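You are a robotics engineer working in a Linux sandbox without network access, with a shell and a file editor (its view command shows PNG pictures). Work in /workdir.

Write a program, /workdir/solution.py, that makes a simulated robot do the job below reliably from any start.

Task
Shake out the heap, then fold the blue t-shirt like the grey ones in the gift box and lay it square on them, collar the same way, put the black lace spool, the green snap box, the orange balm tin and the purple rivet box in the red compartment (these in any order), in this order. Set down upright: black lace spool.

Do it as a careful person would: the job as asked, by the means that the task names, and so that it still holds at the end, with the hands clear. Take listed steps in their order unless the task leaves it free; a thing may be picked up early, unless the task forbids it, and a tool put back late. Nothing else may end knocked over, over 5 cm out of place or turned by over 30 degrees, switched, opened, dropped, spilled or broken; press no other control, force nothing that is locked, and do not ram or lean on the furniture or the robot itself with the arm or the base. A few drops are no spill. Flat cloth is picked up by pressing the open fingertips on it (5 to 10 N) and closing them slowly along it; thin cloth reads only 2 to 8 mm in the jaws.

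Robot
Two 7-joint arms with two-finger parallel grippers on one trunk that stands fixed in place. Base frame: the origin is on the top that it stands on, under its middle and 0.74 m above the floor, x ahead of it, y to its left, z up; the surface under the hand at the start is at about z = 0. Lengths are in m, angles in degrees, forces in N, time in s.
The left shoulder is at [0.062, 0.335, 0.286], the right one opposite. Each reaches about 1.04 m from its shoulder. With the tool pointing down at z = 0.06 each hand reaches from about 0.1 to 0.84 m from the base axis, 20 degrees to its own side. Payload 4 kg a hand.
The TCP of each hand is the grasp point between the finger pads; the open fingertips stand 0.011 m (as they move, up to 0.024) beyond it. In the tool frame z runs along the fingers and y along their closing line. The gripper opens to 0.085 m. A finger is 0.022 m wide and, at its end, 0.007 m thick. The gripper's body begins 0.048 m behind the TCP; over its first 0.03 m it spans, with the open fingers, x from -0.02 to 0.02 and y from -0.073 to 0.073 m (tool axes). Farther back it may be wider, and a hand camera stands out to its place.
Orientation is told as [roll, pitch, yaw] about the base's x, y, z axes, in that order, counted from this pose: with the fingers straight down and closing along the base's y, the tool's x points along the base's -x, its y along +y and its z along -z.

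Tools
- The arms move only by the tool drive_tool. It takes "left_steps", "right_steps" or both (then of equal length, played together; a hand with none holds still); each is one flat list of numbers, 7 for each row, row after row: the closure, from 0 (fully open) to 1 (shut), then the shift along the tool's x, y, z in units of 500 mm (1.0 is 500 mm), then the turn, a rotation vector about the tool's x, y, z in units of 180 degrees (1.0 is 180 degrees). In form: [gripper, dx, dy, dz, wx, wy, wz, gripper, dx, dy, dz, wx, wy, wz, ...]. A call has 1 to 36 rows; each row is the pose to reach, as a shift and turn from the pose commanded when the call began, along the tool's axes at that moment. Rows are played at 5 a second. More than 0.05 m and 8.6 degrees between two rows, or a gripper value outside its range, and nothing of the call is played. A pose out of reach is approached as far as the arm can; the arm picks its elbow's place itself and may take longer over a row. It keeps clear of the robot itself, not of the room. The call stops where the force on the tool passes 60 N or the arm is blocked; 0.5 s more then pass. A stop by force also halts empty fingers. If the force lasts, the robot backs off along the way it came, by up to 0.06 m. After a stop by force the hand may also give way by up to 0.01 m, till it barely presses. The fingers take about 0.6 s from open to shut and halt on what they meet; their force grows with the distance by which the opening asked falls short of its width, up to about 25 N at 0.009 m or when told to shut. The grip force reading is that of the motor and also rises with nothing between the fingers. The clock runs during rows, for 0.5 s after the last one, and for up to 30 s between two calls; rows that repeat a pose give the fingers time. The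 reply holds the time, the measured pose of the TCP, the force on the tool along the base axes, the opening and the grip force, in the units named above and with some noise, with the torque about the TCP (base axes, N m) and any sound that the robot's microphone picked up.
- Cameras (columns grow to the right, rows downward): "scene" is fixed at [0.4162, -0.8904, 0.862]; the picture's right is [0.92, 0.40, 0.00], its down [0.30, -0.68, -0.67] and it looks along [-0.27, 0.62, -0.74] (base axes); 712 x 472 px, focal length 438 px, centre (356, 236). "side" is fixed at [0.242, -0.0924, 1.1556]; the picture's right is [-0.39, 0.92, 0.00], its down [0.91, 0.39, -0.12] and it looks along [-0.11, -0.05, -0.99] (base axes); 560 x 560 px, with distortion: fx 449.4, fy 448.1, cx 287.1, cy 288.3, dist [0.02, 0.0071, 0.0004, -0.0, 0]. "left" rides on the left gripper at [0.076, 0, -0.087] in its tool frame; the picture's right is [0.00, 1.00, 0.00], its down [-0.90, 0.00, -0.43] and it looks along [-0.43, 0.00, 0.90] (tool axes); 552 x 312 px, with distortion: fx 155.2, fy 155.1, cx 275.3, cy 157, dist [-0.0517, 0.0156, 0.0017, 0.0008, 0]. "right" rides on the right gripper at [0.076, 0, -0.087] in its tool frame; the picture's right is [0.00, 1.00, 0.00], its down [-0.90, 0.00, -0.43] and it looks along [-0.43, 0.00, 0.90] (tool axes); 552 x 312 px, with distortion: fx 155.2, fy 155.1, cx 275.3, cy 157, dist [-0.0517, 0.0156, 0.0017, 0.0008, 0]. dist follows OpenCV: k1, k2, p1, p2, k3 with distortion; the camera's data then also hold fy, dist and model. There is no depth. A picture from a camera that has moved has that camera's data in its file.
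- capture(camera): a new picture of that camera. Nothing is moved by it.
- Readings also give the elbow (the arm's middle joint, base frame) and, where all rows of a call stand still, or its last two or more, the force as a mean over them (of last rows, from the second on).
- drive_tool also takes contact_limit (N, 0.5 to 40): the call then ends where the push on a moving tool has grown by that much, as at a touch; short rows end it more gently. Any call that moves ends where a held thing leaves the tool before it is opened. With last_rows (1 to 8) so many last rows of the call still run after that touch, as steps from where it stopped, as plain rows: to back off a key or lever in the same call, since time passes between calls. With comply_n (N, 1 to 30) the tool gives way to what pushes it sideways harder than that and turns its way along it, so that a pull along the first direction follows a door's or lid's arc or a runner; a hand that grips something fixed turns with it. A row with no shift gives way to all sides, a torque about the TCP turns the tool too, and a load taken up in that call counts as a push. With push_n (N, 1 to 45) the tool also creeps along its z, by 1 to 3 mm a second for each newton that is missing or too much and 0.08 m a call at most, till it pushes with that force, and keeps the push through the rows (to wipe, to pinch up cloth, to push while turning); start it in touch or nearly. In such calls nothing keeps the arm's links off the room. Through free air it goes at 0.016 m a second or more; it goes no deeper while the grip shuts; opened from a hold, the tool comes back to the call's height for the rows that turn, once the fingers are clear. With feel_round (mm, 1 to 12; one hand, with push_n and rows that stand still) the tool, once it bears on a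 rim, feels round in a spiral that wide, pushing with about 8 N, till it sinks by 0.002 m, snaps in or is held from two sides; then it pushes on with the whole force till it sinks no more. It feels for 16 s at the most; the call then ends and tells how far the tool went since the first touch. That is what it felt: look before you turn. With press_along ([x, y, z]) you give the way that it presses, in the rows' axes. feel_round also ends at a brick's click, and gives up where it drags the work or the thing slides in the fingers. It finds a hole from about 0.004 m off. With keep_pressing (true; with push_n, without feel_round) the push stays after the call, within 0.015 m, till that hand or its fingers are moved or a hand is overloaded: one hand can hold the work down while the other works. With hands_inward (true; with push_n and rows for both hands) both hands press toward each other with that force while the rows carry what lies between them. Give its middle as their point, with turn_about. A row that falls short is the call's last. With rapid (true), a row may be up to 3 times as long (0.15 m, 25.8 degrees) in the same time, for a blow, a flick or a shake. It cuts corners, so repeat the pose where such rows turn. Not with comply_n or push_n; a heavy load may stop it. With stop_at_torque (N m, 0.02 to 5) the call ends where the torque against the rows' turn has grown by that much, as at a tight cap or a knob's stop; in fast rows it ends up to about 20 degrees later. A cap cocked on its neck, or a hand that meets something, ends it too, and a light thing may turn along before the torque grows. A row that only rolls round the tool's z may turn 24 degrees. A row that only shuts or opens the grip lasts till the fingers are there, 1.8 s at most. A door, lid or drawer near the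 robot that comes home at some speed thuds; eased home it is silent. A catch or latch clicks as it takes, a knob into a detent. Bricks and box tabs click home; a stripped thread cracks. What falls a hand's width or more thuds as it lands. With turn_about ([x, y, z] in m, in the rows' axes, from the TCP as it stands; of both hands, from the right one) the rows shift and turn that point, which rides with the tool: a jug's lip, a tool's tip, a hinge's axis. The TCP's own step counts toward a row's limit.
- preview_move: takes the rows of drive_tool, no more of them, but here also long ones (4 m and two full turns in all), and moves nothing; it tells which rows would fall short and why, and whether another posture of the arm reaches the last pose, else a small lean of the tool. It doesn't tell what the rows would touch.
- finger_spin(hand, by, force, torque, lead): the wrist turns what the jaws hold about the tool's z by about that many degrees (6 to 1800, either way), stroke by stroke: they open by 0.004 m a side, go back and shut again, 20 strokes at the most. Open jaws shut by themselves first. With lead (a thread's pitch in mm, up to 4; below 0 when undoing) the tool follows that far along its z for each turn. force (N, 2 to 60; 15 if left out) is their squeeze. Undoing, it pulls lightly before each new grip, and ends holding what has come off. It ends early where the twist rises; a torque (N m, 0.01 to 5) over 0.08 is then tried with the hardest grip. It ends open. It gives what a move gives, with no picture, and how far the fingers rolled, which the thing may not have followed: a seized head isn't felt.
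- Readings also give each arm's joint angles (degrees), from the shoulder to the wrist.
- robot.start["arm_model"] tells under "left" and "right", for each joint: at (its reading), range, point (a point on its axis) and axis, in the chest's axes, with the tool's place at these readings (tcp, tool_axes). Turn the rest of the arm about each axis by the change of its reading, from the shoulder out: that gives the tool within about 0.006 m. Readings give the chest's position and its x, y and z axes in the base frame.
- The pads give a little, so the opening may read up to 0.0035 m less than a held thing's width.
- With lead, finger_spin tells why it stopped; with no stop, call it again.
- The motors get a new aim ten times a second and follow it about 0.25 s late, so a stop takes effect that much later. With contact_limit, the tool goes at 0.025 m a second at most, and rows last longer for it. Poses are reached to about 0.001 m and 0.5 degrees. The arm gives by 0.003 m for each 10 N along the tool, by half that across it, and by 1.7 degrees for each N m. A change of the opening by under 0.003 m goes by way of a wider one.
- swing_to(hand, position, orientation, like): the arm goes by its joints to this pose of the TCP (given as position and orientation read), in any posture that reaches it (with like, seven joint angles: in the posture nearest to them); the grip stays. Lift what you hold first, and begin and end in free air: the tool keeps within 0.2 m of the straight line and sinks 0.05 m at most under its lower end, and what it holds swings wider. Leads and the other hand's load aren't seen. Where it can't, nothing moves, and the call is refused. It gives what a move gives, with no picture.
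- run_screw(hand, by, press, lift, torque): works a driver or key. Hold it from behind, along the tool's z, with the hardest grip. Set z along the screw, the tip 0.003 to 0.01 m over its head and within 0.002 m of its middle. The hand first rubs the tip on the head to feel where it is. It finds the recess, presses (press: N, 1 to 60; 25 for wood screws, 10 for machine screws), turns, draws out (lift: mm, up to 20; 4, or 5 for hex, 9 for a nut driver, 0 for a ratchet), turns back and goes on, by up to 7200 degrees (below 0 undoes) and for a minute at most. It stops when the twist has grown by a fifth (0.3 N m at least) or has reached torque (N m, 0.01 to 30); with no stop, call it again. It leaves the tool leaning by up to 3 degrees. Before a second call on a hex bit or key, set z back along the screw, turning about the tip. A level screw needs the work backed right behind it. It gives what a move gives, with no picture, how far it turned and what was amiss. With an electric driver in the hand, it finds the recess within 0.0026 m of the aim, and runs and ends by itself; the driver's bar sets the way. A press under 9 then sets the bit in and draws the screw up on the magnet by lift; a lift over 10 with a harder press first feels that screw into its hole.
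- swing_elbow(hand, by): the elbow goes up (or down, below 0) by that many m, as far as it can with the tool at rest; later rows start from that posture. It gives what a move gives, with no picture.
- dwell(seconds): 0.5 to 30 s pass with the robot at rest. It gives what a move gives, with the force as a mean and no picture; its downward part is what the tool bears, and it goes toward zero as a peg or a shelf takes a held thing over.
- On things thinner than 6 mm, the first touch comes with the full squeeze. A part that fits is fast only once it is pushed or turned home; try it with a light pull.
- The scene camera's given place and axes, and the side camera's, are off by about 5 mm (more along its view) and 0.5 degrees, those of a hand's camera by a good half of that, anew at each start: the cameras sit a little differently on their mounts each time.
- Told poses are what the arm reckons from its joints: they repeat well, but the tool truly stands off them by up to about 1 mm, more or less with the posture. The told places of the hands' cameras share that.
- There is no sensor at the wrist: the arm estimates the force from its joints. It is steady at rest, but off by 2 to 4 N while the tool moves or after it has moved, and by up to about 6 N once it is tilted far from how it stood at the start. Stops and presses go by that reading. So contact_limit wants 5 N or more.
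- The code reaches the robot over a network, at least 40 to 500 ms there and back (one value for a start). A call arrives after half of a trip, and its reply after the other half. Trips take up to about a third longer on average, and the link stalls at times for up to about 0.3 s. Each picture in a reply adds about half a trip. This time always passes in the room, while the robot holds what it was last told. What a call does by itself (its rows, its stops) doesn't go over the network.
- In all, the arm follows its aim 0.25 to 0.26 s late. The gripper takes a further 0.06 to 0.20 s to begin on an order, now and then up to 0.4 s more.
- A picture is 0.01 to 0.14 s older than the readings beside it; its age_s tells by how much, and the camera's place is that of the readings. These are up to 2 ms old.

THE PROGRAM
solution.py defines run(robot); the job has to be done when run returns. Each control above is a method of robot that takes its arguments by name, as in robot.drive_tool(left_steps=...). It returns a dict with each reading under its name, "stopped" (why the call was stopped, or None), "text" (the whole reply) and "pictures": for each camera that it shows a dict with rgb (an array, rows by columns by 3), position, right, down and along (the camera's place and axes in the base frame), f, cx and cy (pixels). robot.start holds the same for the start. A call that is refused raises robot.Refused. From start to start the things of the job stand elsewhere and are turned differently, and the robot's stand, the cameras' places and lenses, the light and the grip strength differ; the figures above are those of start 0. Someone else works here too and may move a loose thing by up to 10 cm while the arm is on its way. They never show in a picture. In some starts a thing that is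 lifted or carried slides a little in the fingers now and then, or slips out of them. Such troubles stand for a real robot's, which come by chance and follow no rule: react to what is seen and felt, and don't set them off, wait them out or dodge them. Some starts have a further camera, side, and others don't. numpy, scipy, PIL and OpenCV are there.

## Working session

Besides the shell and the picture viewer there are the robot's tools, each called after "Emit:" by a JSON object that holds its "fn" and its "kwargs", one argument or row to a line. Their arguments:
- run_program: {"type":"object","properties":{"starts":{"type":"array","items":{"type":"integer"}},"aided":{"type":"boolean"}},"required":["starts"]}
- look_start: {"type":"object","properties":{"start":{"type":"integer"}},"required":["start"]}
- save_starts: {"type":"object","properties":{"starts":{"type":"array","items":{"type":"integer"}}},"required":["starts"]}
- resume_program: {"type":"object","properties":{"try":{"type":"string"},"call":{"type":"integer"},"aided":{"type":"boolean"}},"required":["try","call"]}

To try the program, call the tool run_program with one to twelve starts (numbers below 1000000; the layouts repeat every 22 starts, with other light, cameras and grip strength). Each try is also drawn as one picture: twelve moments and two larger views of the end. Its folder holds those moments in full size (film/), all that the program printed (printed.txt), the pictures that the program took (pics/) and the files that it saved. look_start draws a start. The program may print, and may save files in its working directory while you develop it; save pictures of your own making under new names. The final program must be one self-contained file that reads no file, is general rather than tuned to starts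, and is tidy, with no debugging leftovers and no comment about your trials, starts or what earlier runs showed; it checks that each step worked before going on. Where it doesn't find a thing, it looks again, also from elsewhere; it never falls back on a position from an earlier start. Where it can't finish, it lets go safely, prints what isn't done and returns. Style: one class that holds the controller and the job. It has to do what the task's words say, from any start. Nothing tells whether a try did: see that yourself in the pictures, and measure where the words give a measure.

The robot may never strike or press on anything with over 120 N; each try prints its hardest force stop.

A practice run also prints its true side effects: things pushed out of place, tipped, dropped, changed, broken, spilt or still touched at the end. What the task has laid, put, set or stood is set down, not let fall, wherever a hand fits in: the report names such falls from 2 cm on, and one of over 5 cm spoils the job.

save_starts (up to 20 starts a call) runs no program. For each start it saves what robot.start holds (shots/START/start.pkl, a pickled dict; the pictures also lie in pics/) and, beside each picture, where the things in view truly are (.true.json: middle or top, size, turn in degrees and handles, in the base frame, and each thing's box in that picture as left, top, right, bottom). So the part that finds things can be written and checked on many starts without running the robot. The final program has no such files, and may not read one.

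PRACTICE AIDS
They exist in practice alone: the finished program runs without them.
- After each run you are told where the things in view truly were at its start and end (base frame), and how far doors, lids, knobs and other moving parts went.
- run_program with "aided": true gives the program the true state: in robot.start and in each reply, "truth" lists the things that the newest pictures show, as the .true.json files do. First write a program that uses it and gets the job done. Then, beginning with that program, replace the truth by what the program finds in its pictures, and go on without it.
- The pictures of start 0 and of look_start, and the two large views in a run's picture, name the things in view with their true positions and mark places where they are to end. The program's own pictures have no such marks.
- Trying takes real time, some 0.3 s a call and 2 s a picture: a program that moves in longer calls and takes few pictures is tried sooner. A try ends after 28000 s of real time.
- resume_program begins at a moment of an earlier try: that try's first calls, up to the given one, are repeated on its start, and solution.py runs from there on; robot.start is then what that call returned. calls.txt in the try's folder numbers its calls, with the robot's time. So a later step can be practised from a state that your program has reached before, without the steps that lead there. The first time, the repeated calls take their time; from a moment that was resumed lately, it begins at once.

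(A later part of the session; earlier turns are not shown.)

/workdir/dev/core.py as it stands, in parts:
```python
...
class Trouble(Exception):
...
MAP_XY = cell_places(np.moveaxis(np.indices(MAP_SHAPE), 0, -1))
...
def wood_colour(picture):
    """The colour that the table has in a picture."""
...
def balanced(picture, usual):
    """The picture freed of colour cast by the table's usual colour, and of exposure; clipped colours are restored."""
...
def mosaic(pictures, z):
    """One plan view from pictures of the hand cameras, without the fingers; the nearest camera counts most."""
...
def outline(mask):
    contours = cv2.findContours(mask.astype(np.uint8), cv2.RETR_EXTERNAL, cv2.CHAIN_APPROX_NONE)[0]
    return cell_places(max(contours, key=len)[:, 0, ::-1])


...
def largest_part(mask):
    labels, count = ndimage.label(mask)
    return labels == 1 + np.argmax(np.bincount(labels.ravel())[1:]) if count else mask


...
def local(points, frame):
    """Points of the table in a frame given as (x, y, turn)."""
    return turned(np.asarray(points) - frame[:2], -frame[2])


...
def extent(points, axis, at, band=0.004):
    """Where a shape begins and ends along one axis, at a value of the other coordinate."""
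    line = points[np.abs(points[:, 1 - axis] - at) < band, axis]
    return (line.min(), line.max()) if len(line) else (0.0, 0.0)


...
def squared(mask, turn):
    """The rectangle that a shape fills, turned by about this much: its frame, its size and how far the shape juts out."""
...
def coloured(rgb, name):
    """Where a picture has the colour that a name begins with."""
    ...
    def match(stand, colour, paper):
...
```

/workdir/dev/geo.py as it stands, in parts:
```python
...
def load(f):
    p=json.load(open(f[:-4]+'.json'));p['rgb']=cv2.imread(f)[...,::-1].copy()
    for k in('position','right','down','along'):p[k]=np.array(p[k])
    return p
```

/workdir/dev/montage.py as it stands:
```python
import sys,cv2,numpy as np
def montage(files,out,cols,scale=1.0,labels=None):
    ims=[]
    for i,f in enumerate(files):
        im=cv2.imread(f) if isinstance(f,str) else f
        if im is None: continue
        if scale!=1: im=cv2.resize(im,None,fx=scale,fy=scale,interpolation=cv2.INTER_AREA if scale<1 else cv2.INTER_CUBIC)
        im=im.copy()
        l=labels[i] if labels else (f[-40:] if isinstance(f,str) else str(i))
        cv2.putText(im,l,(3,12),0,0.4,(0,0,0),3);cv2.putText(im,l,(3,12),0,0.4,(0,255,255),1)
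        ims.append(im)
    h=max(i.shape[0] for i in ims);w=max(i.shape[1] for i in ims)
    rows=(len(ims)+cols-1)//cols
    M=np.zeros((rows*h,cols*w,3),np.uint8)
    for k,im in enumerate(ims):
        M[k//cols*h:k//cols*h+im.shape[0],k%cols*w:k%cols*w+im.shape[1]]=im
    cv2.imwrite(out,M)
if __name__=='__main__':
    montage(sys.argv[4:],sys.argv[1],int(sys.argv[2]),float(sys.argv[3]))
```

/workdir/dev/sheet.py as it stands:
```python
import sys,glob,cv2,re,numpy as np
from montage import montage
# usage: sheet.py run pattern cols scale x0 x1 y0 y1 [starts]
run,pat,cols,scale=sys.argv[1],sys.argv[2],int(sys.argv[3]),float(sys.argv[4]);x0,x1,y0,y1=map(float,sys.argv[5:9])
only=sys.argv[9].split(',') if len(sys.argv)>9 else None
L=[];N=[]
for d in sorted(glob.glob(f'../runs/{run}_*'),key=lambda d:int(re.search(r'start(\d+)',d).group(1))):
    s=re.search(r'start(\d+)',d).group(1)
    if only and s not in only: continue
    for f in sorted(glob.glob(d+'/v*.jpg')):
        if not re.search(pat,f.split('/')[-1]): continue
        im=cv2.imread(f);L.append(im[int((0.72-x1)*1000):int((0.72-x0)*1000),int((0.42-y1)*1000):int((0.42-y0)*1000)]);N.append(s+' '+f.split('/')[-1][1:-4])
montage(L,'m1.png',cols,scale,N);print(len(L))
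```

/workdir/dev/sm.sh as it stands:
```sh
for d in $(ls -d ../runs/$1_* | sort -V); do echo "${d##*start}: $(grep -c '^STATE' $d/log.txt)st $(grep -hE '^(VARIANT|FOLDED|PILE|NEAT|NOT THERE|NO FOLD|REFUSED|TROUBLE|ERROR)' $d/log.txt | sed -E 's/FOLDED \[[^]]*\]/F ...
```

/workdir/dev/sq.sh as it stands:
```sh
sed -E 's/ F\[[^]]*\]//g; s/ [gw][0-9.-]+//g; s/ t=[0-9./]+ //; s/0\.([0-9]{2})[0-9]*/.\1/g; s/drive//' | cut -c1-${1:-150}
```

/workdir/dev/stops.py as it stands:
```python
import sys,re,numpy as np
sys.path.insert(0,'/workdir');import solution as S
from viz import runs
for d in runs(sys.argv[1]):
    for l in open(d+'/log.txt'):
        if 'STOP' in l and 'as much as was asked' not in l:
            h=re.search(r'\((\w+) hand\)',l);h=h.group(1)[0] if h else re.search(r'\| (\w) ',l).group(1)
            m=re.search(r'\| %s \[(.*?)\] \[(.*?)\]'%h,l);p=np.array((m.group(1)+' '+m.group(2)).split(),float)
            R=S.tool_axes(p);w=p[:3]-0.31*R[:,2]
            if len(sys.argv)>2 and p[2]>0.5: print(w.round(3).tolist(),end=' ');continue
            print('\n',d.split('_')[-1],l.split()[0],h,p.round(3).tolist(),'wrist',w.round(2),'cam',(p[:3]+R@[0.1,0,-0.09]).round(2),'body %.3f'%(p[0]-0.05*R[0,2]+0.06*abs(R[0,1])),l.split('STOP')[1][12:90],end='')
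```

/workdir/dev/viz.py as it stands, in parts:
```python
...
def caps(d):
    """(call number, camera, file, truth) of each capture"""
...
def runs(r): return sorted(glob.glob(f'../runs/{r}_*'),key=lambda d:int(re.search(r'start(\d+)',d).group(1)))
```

Emit:
{"fn": "run_program", "kwargs": {
  "starts": [78,79,80,81,82,83,84,85,86,87,88,89],
  "aided": true
}}

```text
start 78: the program ran to its end; ended at 607 s after 264 calls; force stops 0; side effects: none; picture: runs/015_start78/film.png
truly, at the start (base frame, m): blue t-shirt middle [0.141, -0.161, 0.03], its own corners (two of the hem, then the upper outer ends) [[0.063, -0.143, 0.002], [0.131, -0.19, 0.005], [0.133, -0.247, 0.001], [0.083, -0.074, 0.001]], the middle of its top edge [0.24, -0.181, 0.009], 18% lying open; black lace spool middle [0.055, 0.185, 0.029], turned -90.0 degrees; red compartment top [0.319, -0.537, 0.004], turned -78.0 degrees; green snap box middle [0.127, 0.185, 0.022], turned -90.0 degrees; orange balm tin middle [0.199, 0.185, 0.021], turned -90.0 degrees; purple rivet box middle [0.271, 0.185, 0.022], turned -90.0 degrees; gift tray middle [0.163, 0.185, 0.007], turned -90.0 degrees
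truly, at the end (base frame, m): blue t-shirt middle [0.135, -0.579, 0.06], its own corners (two of the hem, then the upper outer ends) [[0.212, -0.533, 0.057], [0.238, -0.616, 0.051], [0.149, -0.556, 0.067], [0.174, -0.516, 0.074]], the middle of its top edge [0.263, -0.564, 0.038], 27% lying open; black lace spool middle [0.298, -0.451, 0.029], turned -77.0 degrees; red compartment top [0.315, -0.536, 0.004], turned -78.0 degrees; green snap box middle [0.307, -0.508, 0.022], turned -78.0 degrees; orange balm tin middle [0.323, -0.562, 0.021], turned -77.0 degrees; purple rivet box middle [0.334, -0.618, 0.022], turned -78.0 degrees; folded grey t-shirt middle [0.135, -0.574, 0.035], turned -77.0 degrees; folded grey t-shirt middle [0.14, -0.567, 0.014], turned -78.0 degrees; cream gift box middle [0.174, -0.567, 0.015], turned -78.0 degrees

start 79: the program ran to its end; ended at 668 s after 278 calls; force stops 0; side effects: none; picture: runs/015_start79/film.png
truly, at the start (base frame, m): blue t-shirt middle [0.153, -0.164, 0.03], its own corners (two of the hem, then the upper outer ends) [[0.2, -0.229, 0.002], [0.18, -0.149, 0.005], [0.217, -0.106, 0.001], [0.139, -0.268, 0.001]], the middle of its top edge [0.093, -0.083, 0.009], 17% lying open; black lace spool middle [0.055, 0.185, 0.029], turned -90.0 degrees; red compartment top [0.303, -0.572, 0.004], turned -95.0 degrees; green snap box middle [0.127, 0.185, 0.022], turned -90.0 degrees; orange balm tin middle [0.199, 0.185, 0.021], turned -90.0 degrees; purple rivet box middle [0.271, 0.185, 0.022], turned -90.0 degrees
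truly, at the end (base frame, m): blue t-shirt middle [0.128, -0.552, 0.059], its own corners (two of the hem, then the upper outer ends) [[0.231, -0.486, 0.049], [0.207, -0.621, 0.056], [0.183, -0.534, 0.061], [0.175, -0.569, 0.057]], the middle of its top edge [0.254, -0.556, 0.036], 29% lying open; black lace spool middle [0.321, -0.488, 0.029], turned -95.0 degrees; red compartment top [0.309, -0.573, 0.004], turned -95.0 degrees; green snap box middle [0.311, -0.546, 0.022], turned -96.0 degrees; orange balm tin middle [0.307, -0.6, 0.021], turned -95.0 degrees; purple rivet box middle [0.306, -0.657, 0.022], turned -95.0 degrees; folded grey t-shirt middle [0.127, -0.556, 0.035], turned -95.0 degrees; folded grey t-shirt middle [0.128, -0.56, 0.014], turned -95.0 degrees; cream gift box middle [0.164, -0.561, 0.015], turned -95.0 degrees

start 80: the program ran to its end; ended at 1152 s after 439 calls; force stops 0; side effects: none; picture: runs/015_start80/film.png
truly, at the start (base frame, m): blue t-shirt middle [0.148, -0.167, 0.03], its own corners (two of the hem, then the upper outer ends) [[0.127, -0.244, 0.002], [0.177, -0.178, 0.005], [0.234, -0.179, 0.001], [0.059, -0.221, 0.001]], the middle of its top edge [0.173, -0.069, 0.009], 18% lying open; black lace spool middle [0.055, 0.185, 0.029], turned -90.0 degrees; red compartment top [0.271, -0.599, 0.004], turned -103.0 degrees; green snap box middle [0.127, 0.185, 0.022], turned -90.0 degrees; orange balm tin middle [0.199, 0.185, 0.021], turned -90.0 degrees; purple rivet box middle [0.271, 0.185, 0.022], turned -90.0 degrees
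truly, at the end (base frame, m): blue t-shirt middle [0.085, -0.555, 0.061], its own corners (two of the hem, then the upper outer ends) [[0.197, -0.517, 0.049], [0.14, -0.614, 0.053], [0.129, -0.543, 0.072], [0.094, -0.566, 0.053]], the middle of its top edge [0.208, -0.595, 0.041], 28% lying open; black lace spool middle [0.29, -0.515, 0.029], turned -104.0 degrees; red compartment top [0.267, -0.599, 0.004], turned -103.0 degrees; green snap box middle [0.276, -0.571, 0.022], turned -103.0 degrees; orange balm tin middle [0.262, -0.626, 0.021], turned -104.0 degrees; purple rivet box middle [0.25, -0.68, 0.022], turned -103.0 degrees; folded grey t-shirt middle [0.088, -0.555, 0.035], turned -103.0 degrees; folded grey t-shirt middle [0.089, -0.562, 0.014], turned -104.0 degrees; cream gift box middle [0.126, -0.566, 0.015], turned -103.0 degrees

start 81: the program ran to its end; ended at 1275 s after 521 calls; force stops 0; side effects: none; picture: runs/015_start81/film.png
truly, at the start (base frame, m): blue t-shirt middle [0.154, -0.157, 0.03], its own corners (two of the hem, then the upper outer ends) [[0.232, -0.14, 0.002], [0.15, -0.126, 0.005], [0.125, -0.075, 0.001], [0.243, -0.211, 0.001]], the middle of its top edge [0.055, -0.18, 0.009], 17% lying open; black lace spool middle [0.055, 0.185, 0.029], turned -90.0 degrees; red compartment top [0.32, -0.61, 0.004], turned -96.0 degrees; green snap box middle [0.127, 0.185, 0.022], turned -90.0 degrees; orange balm tin middle [0.199, 0.185, 0.021], turned -90.0 degrees; purple rivet box middle [0.271, 0.185, 0.022], turned -90.0 degrees; gift tray middle [0.163, 0.185, 0.007], turned -90.0 degrees
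truly, at the end (base frame, m): blue t-shirt middle [0.12, -0.6, 0.06], its own corners (two of the hem, then the upper outer ends) [[0.235, -0.564, 0.055], [0.2, -0.652, 0.047], [0.177, -0.583, 0.064], [0.13, -0.637, 0.054]], the middle of its top edge [0.25, -0.61, 0.047], 27% lying open; black lace spool middle [0.328, -0.53, 0.029], turned -95.0 degrees; red compartment top [0.317, -0.612, 0.004], turned -96.0 degrees; green snap box middle [0.322, -0.588, 0.022], turned -95.0 degrees; orange balm tin middle [0.318, -0.645, 0.021], turned -102.0 degrees; purple rivet box middle [0.31, -0.699, 0.022], turned -95.0 degrees; folded grey t-shirt middle [0.134, -0.592, 0.035], turned -96.0 degrees; folded grey t-shirt middle [0.135, -0.596, 0.014], turned -96.0 degrees; cream gift box middle [0.172, -0.597, 0.015], turned -96.0 degrees

start 82: the program ran to its end; ended at 599 s after 268 calls; force stops 0; side effects: none; picture: runs/015_start82/film.png
truly, at the start (base frame, m): blue t-shirt middle [0.155, -0.158, 0.03], its own corners (two of the hem, then the upper outer ends) [[0.235, -0.165, 0.002], [0.16, -0.128, 0.005], [0.151, -0.072, 0.001], [0.225, -0.236, 0.001]], the middle of its top edge [0.054, -0.152, 0.009], 17% lying open; black lace spool middle [0.055, 0.185, 0.029], turned -90.0 degrees; red compartment top [0.311, -0.576, 0.004], turned -84.0 degrees; green snap box middle [0.127, 0.185, 0.022], turned -90.0 degrees; orange balm tin middle [0.199, 0.185, 0.021], turned -90.0 degrees; purple rivet box middle [0.271, 0.185, 0.022], turned -90.0 degrees
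truly, at the end (base frame, m): blue t-shirt middle [0.134, -0.594, 0.061], its own corners (two of the hem, then the upper outer ends) [[0.229, -0.509, 0.047], [0.177, -0.642, 0.064], [0.236, -0.648, 0.06], [0.172, -0.613, 0.051]], the middle of its top edge [0.255, -0.564, 0.029], 27% lying open; black lace spool middle [0.297, -0.487, 0.029], turned -84.0 degrees; red compartment top [0.308, -0.574, 0.004], turned -84.0 degrees; green snap box middle [0.302, -0.546, 0.022], turned -84.0 degrees; orange balm tin middle [0.31, -0.6, 0.021], turned -73.0 degrees; purple rivet box middle [0.31, -0.658, 0.022], turned -84.0 degrees; folded grey t-shirt middle [0.125, -0.591, 0.035], turned -84.0 degrees; folded grey t-shirt middle [0.13, -0.586, 0.014], turned -85.0 degrees; cream gift box middle [0.164, -0.589, 0.015], turned -84.0 degrees

start 83: the program ran to its end; ended at 556 s after 258 calls; force stops 0; side effects: none; picture: runs/015_start83/film.png
truly, at the start (base frame, m): blue t-shirt middle [0.154, -0.163, 0.03], its own corners (two of the hem, then the upper outer ends) [[0.209, -0.221, 0.002], [0.178, -0.145, 0.005], [0.209, -0.096, 0.001], [0.155, -0.268, 0.001]], the middle of its top edge [0.083, -0.091, 0.009], 18% lying open; black lace spool middle [0.055, 0.185, 0.029], turned -90.0 degrees; red compartment top [0.324, -0.594, 0.004], turned -101.0 degrees; green snap box middle [0.127, 0.185, 0.022], turned -90.0 degrees; orange balm tin middle [0.199, 0.185, 0.021], turned -90.0 degrees; purple rivet box middle [0.271, 0.185, 0.022], turned -90.0 degrees; gift tray middle [0.163, 0.185, 0.007], turned -90.0 degrees
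truly, at the end (base frame, m): blue t-shirt middle [0.137, -0.561, 0.058], its own corners (two of the hem, then the upper outer ends) [[0.253, -0.546, 0.051], [0.232, -0.643, 0.048], [0.189, -0.535, 0.07], [0.159, -0.598, 0.053]], the middle of its top edge [0.259, -0.58, 0.046], 28% lying open; black lace spool middle [0.34, -0.512, 0.029], turned -101.0 degrees; red compartment top [0.322, -0.594, 0.004], turned -101.0 degrees; green snap box middle [0.33, -0.57, 0.022], turned -101.0 degrees; orange balm tin middle [0.317, -0.624, 0.021], turned -102.0 degrees; purple rivet box middle [0.303, -0.679, 0.022], turned -103.0 degrees; folded grey t-shirt middle [0.143, -0.556, 0.035], turned -101.0 degrees; folded grey t-shirt middle [0.144, -0.564, 0.014], turned -102.0 degrees; cream gift box middle [0.18, -0.565, 0.015], turned -101.0 degrees

start 84: the program ran to its end; ended at 748 s after 311 calls; force stops 0; side effects: none; picture: runs/015_start84/film.png
truly, at the start (base frame, m): blue t-shirt middle [0.141, -0.16, 0.03], its own corners (two of the hem, then the upper outer ends) [[0.066, -0.132, 0.002], [0.128, -0.187, 0.005], [0.121, -0.244, 0.001], [0.095, -0.066, 0.001]], the middle of its top edge [0.237, -0.194, 0.009], 18% lying open; black lace spool middle [0.055, 0.185, 0.029], turned -90.0 degrees; red compartment top [0.275, -0.539, 0.004], turned -85.0 degrees; green snap box middle [0.127, 0.185, 0.022], turned -90.0 degrees; orange balm tin middle [0.199, 0.185, 0.021], turned -90.0 degrees; purple rivet box middle [0.271, 0.185, 0.022], turned -90.0 degrees; gift tray middle [0.163, 0.185, 0.007], turned -90.0 degrees
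truly, at the end (base frame, m): blue t-shirt middle [0.076, -0.557, 0.062], its own corners (two of the hem, then the upper outer ends) [[0.186, -0.484, 0.052], [0.164, -0.571, 0.056], [0.11, -0.506, 0.066], [0.118, -0.59, 0.067]], the middle of its top edge [0.202, -0.534, 0.046], 27% lying open; black lace spool middle [0.256, -0.452, 0.029], turned -84.0 degrees; red compartment top [0.267, -0.54, 0.004], turned -84.0 degrees; green snap box middle [0.262, -0.509, 0.022], turned -85.0 degrees; orange balm tin middle [0.27, -0.565, 0.021], turned -84.0 degrees; purple rivet box middle [0.274, -0.624, 0.022], turned -84.0 degrees; folded grey t-shirt middle [0.085, -0.557, 0.035], turned -84.0 degrees; folded grey t-shirt middle [0.09, -0.552, 0.014], turned -85.0 degrees; cream gift box middle [0.123, -0.554, 0.015], turned -84.0 degrees

start 85: the program ran to its end; ended at 825 s after 353 calls; force stops 0; side effects: none; picture: runs/015_start85/film.png
truly, at the start (base frame, m): blue t-shirt middle [0.148, -0.167, 0.03], its own corners (two of the hem, then the upper outer ends) [[0.128, -0.244, 0.002], [0.177, -0.178, 0.005], [0.234, -0.179, 0.001], [0.059, -0.222, 0.001]], the middle of its top edge [0.173, -0.069, 0.009], 18% lying open; black lace spool middle [0.055, 0.185, 0.029], turned -90.0 degrees; red compartment top [0.268, -0.56, 0.004], turned -91.0 degrees; green snap box middle [0.127, 0.185, 0.022], turned -90.0 degrees; orange balm tin middle [0.199, 0.185, 0.021], turned -90.0 degrees; purple rivet box middle [0.271, 0.185, 0.022], turned -90.0 degrees; gift tray middle [0.163, 0.185, 0.007], turned -90.0 degrees
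truly, at the end (base frame, m): blue t-shirt middle [0.076, -0.564, 0.059], its own corners (two of the hem, then the upper outer ends) [[0.188, -0.526, 0.053], [0.172, -0.602, 0.051], [0.127, -0.536, 0.059], [0.09, -0.598, 0.06]], the middle of its top edge [0.202, -0.556, 0.045], 27% lying open; black lace spool middle [0.262, -0.473, 0.029], turned -84.0 degrees; red compartment top [0.265, -0.56, 0.004], turned -91.0 degrees; green snap box middle [0.264, -0.531, 0.022], turned -90.0 degrees; orange balm tin middle [0.264, -0.589, 0.021], turned -91.0 degrees; purple rivet box middle [0.266, -0.647, 0.022], turned -89.0 degrees; folded grey t-shirt middle [0.081, -0.557, 0.035], turned -90.0 degrees; folded grey t-shirt middle [0.083, -0.557, 0.014], turned -91.0 degrees; cream gift box middle [0.12, -0.559, 0.015], turned -91.0 degrees

start 86: the program ran to its end; ended at 682 s after 301 calls; force stops 0; side effects: none; picture: runs/015_start86/film.png
truly, at the start (base frame, m): blue t-shirt middle [0.143, -0.164, 0.03], its own corners (two of the hem, then the upper outer ends) [[0.068, -0.192, 0.002], [0.15, -0.194, 0.005], [0.183, -0.241, 0.001], [0.046, -0.124, 0.001]], the middle of its top edge [0.237, -0.127, 0.009], 18% lying open; black lace spool middle [0.055, 0.185, 0.029], turned -90.0 degrees; red compartment top [0.311, -0.604, 0.004], turned -104.0 degrees; green snap box middle [0.127, 0.185, 0.022], turned -90.0 degrees; orange balm tin middle [0.199, 0.185, 0.021], turned -90.0 degrees; purple rivet box middle [0.271, 0.185, 0.022], turned -90.0 degrees
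truly, at the end (base frame, m): blue t-shirt middle [0.122, -0.565, 0.059], its own corners (two of the hem, then the upper outer ends) [[0.203, -0.559, 0.051], [0.203, -0.665, 0.052], [0.171, -0.547, 0.069], [0.142, -0.603, 0.053]], the middle of its top edge [0.246, -0.599, 0.045], 28% lying open; black lace spool middle [0.328, -0.523, 0.029], turned -99.0 degrees; red compartment top [0.309, -0.604, 0.004], turned -104.0 degrees; green snap box middle [0.315, -0.58, 0.022], turned -104.0 degrees; orange balm tin middle [0.301, -0.636, 0.021], turned -104.0 degrees; purple rivet box middle [0.29, -0.691, 0.022], turned -103.0 degrees; folded grey t-shirt middle [0.13, -0.559, 0.035], turned -103.0 degrees; folded grey t-shirt middle [0.132, -0.565, 0.014], turned -104.0 degrees; cream gift box middle [0.168, -0.57, 0.015], turned -104.0 degrees

start 87: the program ran to its end; ended at 602 s after 267 calls; force stops 0; side effects: none; picture: runs/015_start87/film.png
truly, at the start (base frame, m): blue t-shirt middle [0.143, -0.165, 0.03], its own corners (two of the hem, then the upper outer ends) [[0.071, -0.199, 0.002], [0.153, -0.193, 0.005], [0.189, -0.238, 0.001], [0.043, -0.133, 0.001]], the middle of its top edge [0.234, -0.12, 0.009], 18% lying open; black lace spool middle [0.055, 0.185, 0.029], turned -90.0 degrees; red compartment top [0.282, -0.582, 0.004], turned -86.0 degrees; green snap box middle [0.127, 0.185, 0.022], turned -90.0 degrees; orange balm tin middle [0.199, 0.185, 0.021], turned -90.0 degrees; purple rivet box middle [0.271, 0.185, 0.022], turned -90.0 degrees
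truly, at the end (base frame, m): blue t-shirt middle [0.097, -0.592, 0.059], its own corners (two of the hem, then the upper outer ends) [[0.183, -0.518, 0.049], [0.202, -0.671, 0.048], [0.141, -0.562, 0.068], [0.143, -0.573, 0.054]], the middle of its top edge [0.224, -0.584, 0.037], 29% lying open; black lace spool middle [0.273, -0.491, 0.029], turned -88.0 degrees; red compartment top [0.28, -0.58, 0.004], turned -86.0 degrees; green snap box middle [0.278, -0.553, 0.022], turned -86.0 degrees; orange balm tin middle [0.284, -0.604, 0.021], turned -85.0 degrees; purple rivet box middle [0.286, -0.659, 0.022], turned -86.0 degrees; folded grey t-shirt middle [0.097, -0.592, 0.035], turned -85.0 degrees; folded grey t-shirt middle [0.102, -0.588, 0.014], turned -86.0 degrees; cream gift box middle [0.135, -0.59, 0.015], turned -86.0 degrees

start 88: the program ran to its end; ended at 670 s after 276 calls; force stops 0; side effects: none; picture: runs/015_start88/film.png
truly, at the start (base frame, m): blue t-shirt middle [0.143, -0.165, 0.03], its own corners (two of the hem, then the upper outer ends) [[0.069, -0.196, 0.002], [0.152, -0.194, 0.005], [0.186, -0.239, 0.001], [0.045, -0.128, 0.001]], the middle of its top edge [0.235, -0.123, 0.009], 18% lying open; black lace spool middle [0.055, 0.185, 0.029], turned -90.0 degrees; red compartment top [0.273, -0.534, 0.004], turned -76.0 degrees; green snap box middle [0.127, 0.185, 0.022], turned -90.0 degrees; orange balm tin middle [0.199, 0.185, 0.021], turned -90.0 degrees; purple rivet box middle [0.271, 0.185, 0.022], turned -90.0 degrees; gift tray middle [0.163, 0.185, 0.007], turned -90.0 degrees
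truly, at the end (base frame, m): blue t-shirt middle [0.08, -0.585, 0.061], its own corners (two of the hem, then the upper outer ends) [[0.137, -0.504, 0.058], [0.166, -0.61, 0.05], [0.117, -0.537, 0.068], [0.133, -0.599, 0.056]], the middle of its top edge [0.215, -0.559, 0.044], 28% lying open; black lace spool middle [0.251, -0.454, 0.029], turned -76.0 degrees; red compartment top [0.271, -0.534, 0.004], turned -77.0 degrees; green snap box middle [0.263, -0.512, 0.022], turned -77.0 degrees; orange balm tin middle [0.278, -0.567, 0.021], turned -77.0 degrees; purple rivet box middle [0.29, -0.621, 0.022], turned -77.0 degrees; folded grey t-shirt middle [0.092, -0.576, 0.035], turned -76.0 degrees; folded grey t-shirt middle [0.097, -0.569, 0.014], turned -77.0 degrees; cream gift box middle [0.13, -0.568, 0.015], turned -77.0 degrees

start 89: the program ran to its end; ended at 681 s after 265 calls; force stops 0; side effects: none; picture: runs/015_start89/film.png
truly, at the start (base frame, m): blue t-shirt middle [0.154, -0.157, 0.03], its own corners (two of the hem, then the upper outer ends) [[0.233, -0.145, 0.002], [0.152, -0.127, 0.005], [0.13, -0.074, 0.001], [0.24, -0.216, 0.001]], the middle of its top edge [0.054, -0.174, 0.009], 17% lying open; black lace spool middle [0.055, 0.185, 0.029], turned -90.0 degrees; red compartment top [0.318, -0.587, 0.004], turned -89.0 degrees; green snap box middle [0.127, 0.185, 0.022], turned -90.0 degrees; orange balm tin middle [0.199, 0.185, 0.021], turned -90.0 degrees; purple rivet box middle [0.271, 0.185, 0.022], turned -90.0 degrees
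truly, at the end (base frame, m): blue t-shirt middle [0.15, -0.583, 0.059], its own corners (two of the hem, then the upper outer ends) [[0.247, -0.54, 0.05], [0.216, -0.632, 0.052], [0.223, -0.559, 0.057], [0.169, -0.604, 0.061]], the middle of its top edge [0.276, -0.566, 0.028], 29% lying open; black lace spool middle [0.321, -0.501, 0.029], turned -90.0 degrees; red compartment top [0.324, -0.586, 0.004], turned -90.0 degrees; green snap box middle [0.324, -0.556, 0.022], turned -90.0 degrees; orange balm tin middle [0.327, -0.616, 0.021], turned -90.0 degrees; purple rivet box middle [0.326, -0.67, 0.022], turned -90.0 degrees; folded grey t-shirt middle [0.141, -0.585, 0.035], turned -89.0 degrees; folded grey t-shirt middle [0.143, -0.584, 0.014], turned -90.0 degrees; cream gift box middle [0.179, -0.586, 0.015], turned -90.0 degrees
```

```bash
cd /workdir/dev; cp core.py core_015.py; cp job.py job_015.py; sh sm.sh 015; cat ../runs/015_*/printed.txt | head; grep -l leant ../runs/015_*/log.txt; python3 stops.py 015 | sh sq.sh; python3 sheet.py 015 pile 5 0.9 0.16 0.5 -0.72 -0.4
```

```text
78: 4st F[.232,.197].008.541 PILE[.002,-.008]-3.0[.233,.197].011edges.019collar.002 NEAT.779 
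79: 6st F[.238,.2].007.488 PILE[.002,.004].0[.238,.206].008edges.005collar.004 NEAT.55 
80: 6st F[.238,.21].009.605 PILE[.001,.005]2.0[.245,.226].011edges.017collar.017 NEAT1.04 F[.236,.21].011.709 PILE[.003,.0]-3.5[.234,.21].008edges.011collar.005 NEAT.528 
81: 11st F[.235,.208].006.736 PILE[-.006,-.011]-1.5[.234,.216].013edges.018collar.015 NEAT.844 F[.237,.199].005.404 PILE[-.004,-.009]-1.0[.235,.202].011edges.014collar.002 NEAT.707 
82: 4st F[.234,.181].011.931 PILE[.005,.002]3.0[.228,.195].01edges.012collar.008 NEAT.693 
83: 3st F[.24,.195].006.518 PILE[-.001,-.003]-2.0[.233,.204].011edges.009collar.01 NEAT.738 
84: 7st F[.222,.19].005.566 PILE[-.003,.003]5.0[.23,.193].008edges.019collar.001 NEAT.783 
85: 8st F[.232,.198].005.397 PILE[-.001,-.006]-1.0[.234,.202].008edges.011collar.01 NEAT.537 
86: 4st F[.235,.198].006.373 PILE[-.002,-.008]-1.0[.234,.203].01edges.011collar.001 NEAT.648 
87: 4st F[.232,.197].011.704 PILE[.004,.0]-2.5[.237,.208].01edges.009collar.013 NEAT.688 
88: 4st F[.24,.196].006.417 PILE[-.003,-.006]-1.0[.239,.195].008edges.014collar.004 NEAT.611 
89: 4st F[.234,.202].003.423 PILE[.012,.002]1.5[.236,.209].009edges.016collar.013 NEAT.674 

 start81 #451 r [.44, -.58, .06, -5.0, -10.0, 1.0] wrist [ 0.5  -.59  .37] cam [ .56 -0.6   .14] body .46 row 26 (right hand): the held thing left the
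 start81 #464 r [.44, -.19, .08, -5.0, 0.0, 0.0] wrist [ .45 -0.2   .39] cam [ .55 -.21  .17] body .45 row 1 (right hand): the held thing left the too
 start82 #198 r [.44, -.59, .08, 6.0, 0.0, 0.0] wrist [ .44 -0.6   .39] cam [ .54 -.59  .17] body .44 row 26 (right hand): the held thing left the too
 start83 #201 r [.44, -.57, .07, -11.0, -10.0, 2.0] wrist [ 0.5  -.58  .38] cam [ .56 -.59  .14] body .46 row 25 (right hand): the held thing left the
 start86 #196 r [.45, -0.1, .06, -4.0, 0.0, 0.0] wrist [ .45 -0.1   .37] cam [ .55 -.11  .15] body .45 row 11 (right hand): the held thing left the to
 start86 #241 r [.44, -.35, .06, -9.0, -10.0, 2.0] wrist [ 0.5  -.37  .37] cam [ .56 -.38  .13] body .46 row 21 (right hand): the held thing left the 
 start86 #250 r [.33, -.57, .08, -14.0, 0.0, 0.0] wrist [ .34 -.58  .39] cam [ .43 -0.6   .17] body .35 row 17 (right hand): the held thing left the t
14
```

View /workdir/dev/m1.png

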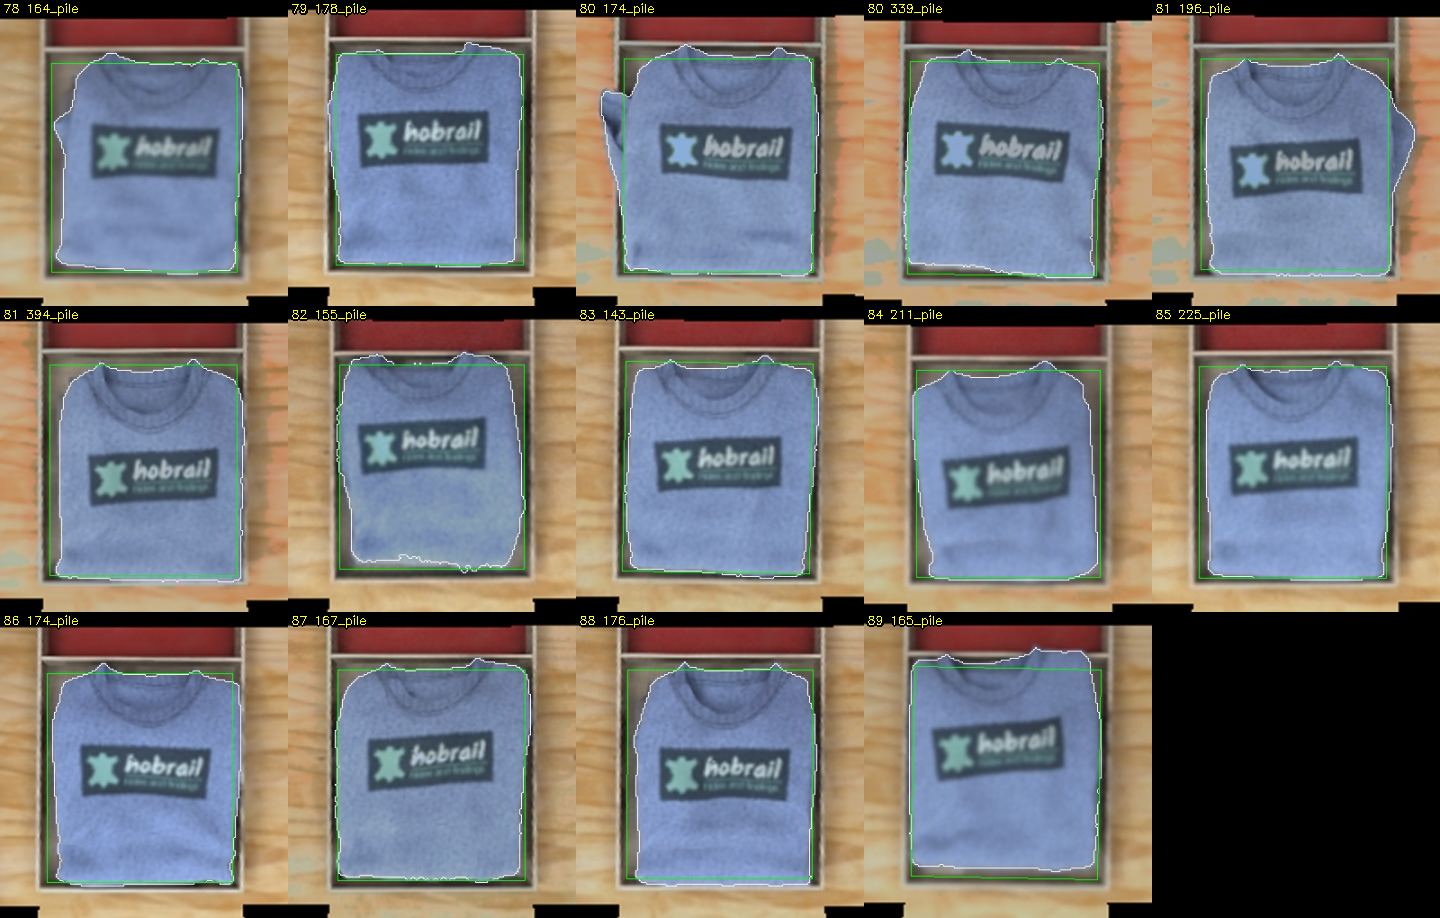

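```bash
cd /workdir/dev; cat t45.py; cat > t53.py <<'E'
import sys
from viz import *
from scipy import ndimage
for r in sys.argv[1:]:
  for d in runs(r):
    cs={c[0]:c for c in caps(d)};usual=C.wood_colour(load([c for c in cs.values() if c[1]=='right'][0][2]))
    for l in open(d+'/log.txt'):
        m=re.match(r'#(\d+) cap right',l)
        if m: n=int(m.group(1))
        if l.startswith('BOX'): box,bs,pile,ps=[np.array(eval(x)) for x in re.findall(r'\[.*?\]',l)]
        if l.startswith('PILE'):
            view=C.mosaic([C.balanced({**load(cs[n][2]),'opening':0.085},usual)],C.PILE_HEIGHT+0.025)
            mask=ndimage.binary_fill_holes(C.largest_part(ndimage.binary_opening(C.coloured(view,'blue'))))
            f,s,j=C.squared(mask,pile[2]);c=C.local(C.MAP_XY[mask],f);J=[]
            for ax in (0,1):
                e=np.array([C.extent(c,ax,a,0.002) for a in np.linspace(-0.45,0.45,41)*s[1-ax]])*[-1,1]
                J+=list(np.array([-c[:,ax].min(),c[:,ax].max()])-np.median(e,0))
            o=(np.abs(C.local(C.outline(mask),pile))-ps/2).max(0)
            print(d[-2:],n,int(j*1e3),(np.array(J)*1e3).round().astype(int),(o*1e3).round().astype(int),end=' | ')
E
python3 t53.py 013 015
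```

```text
import sys
from viz import *
from scipy import ndimage
for r in sys.argv[1].split(','):
  o=[]
  for d in runs(r):
    cs=caps(d);usual=C.wood_colour(load([c for c in cs if c[1]=='right'][0][2]))
    for f in sorted(glob.glob(d+'/v*pile.jpg')):
        n=int(f.split('/')[-1][1:4]);p=load([c for c in cs if c[0]==n][0][2]);p['opening']=0.085
        view=C.mosaic([C.balanced(p,usual)],C.PILE_HEIGHT+0.018)
        mask=ndimage.binary_fill_holes(C.largest_part(ndimage.binary_opening(C.coloured(view,'blue'))))
        fr,size,jut=C.squared(mask,0.)
        dent=C.cKDTree(C.outline(mask)).query(C.placed(C.RECTANGLE*size,fr))[0].max()
        o.append(f'{d[-2:]}/{n}:{dent*1000:.0f}')
  print(r,*o)
58 255 7 [ 2  8 11  2] [3 7] | 59 165 10 [ 3 13  5  8] [20 19] | 59 352 9 [ 2 10 16 10] [18 26] | 60 198 8 [ 4 10 10  6] [10  5] | 61 168 8 [ 3 11  7  3] [13  7] | 62 166 12 [ 0 10 18  4] [ 4 16] | 62 374 9 [ 2 11  4  1] [8 8] | 63 223 7 [3 9 5 4] [13 13] | 64 185 7 [2 9 3 3] [4 5] | 65 234 12 [ 9 16 17  6] [ 5 37] | 65 400 10 [ 2 14  8  5] [11 10] | 66 162 5 [2 7 5 6] [12  5] | 67 196 10 [ 6 13  3  3] [ 8 -1] | 72 234 7 [2 9 6 4] [7 3] | 73 197 8 [ 3 10 11  5] [12  2] | 78 164 11 [ 3  7  1 14] [10  4] | 79 178 8 [ 2 12  6  8] [13  9] | 80 174 11 [ 5 14  6 17] [16 24] | 80 339 7 [4 9 5 3] [14  5] | 81 196 12 [ 1 15 22  3] [ 6 28] | 81 394 10 [ 2 13  2  3] [6 8] | 82 155 10 [14  9  5 10] [14  3] | 83 143 11 [ 3 14  4  3] [8 6] | 84 211 8 [ 6 11  3  2] [9 3] | 85 225 8 [ 1 10  3  2] [6 6] | 86 174 9 [ 3 11  3  6] [10  8] | 87 167 9 [ 3 13  5  5] [13  4] | 88 176 7 [3 9 5 6] [8 4] | 89 165 8 [ 5 11  4  1] [23  5] | 
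```

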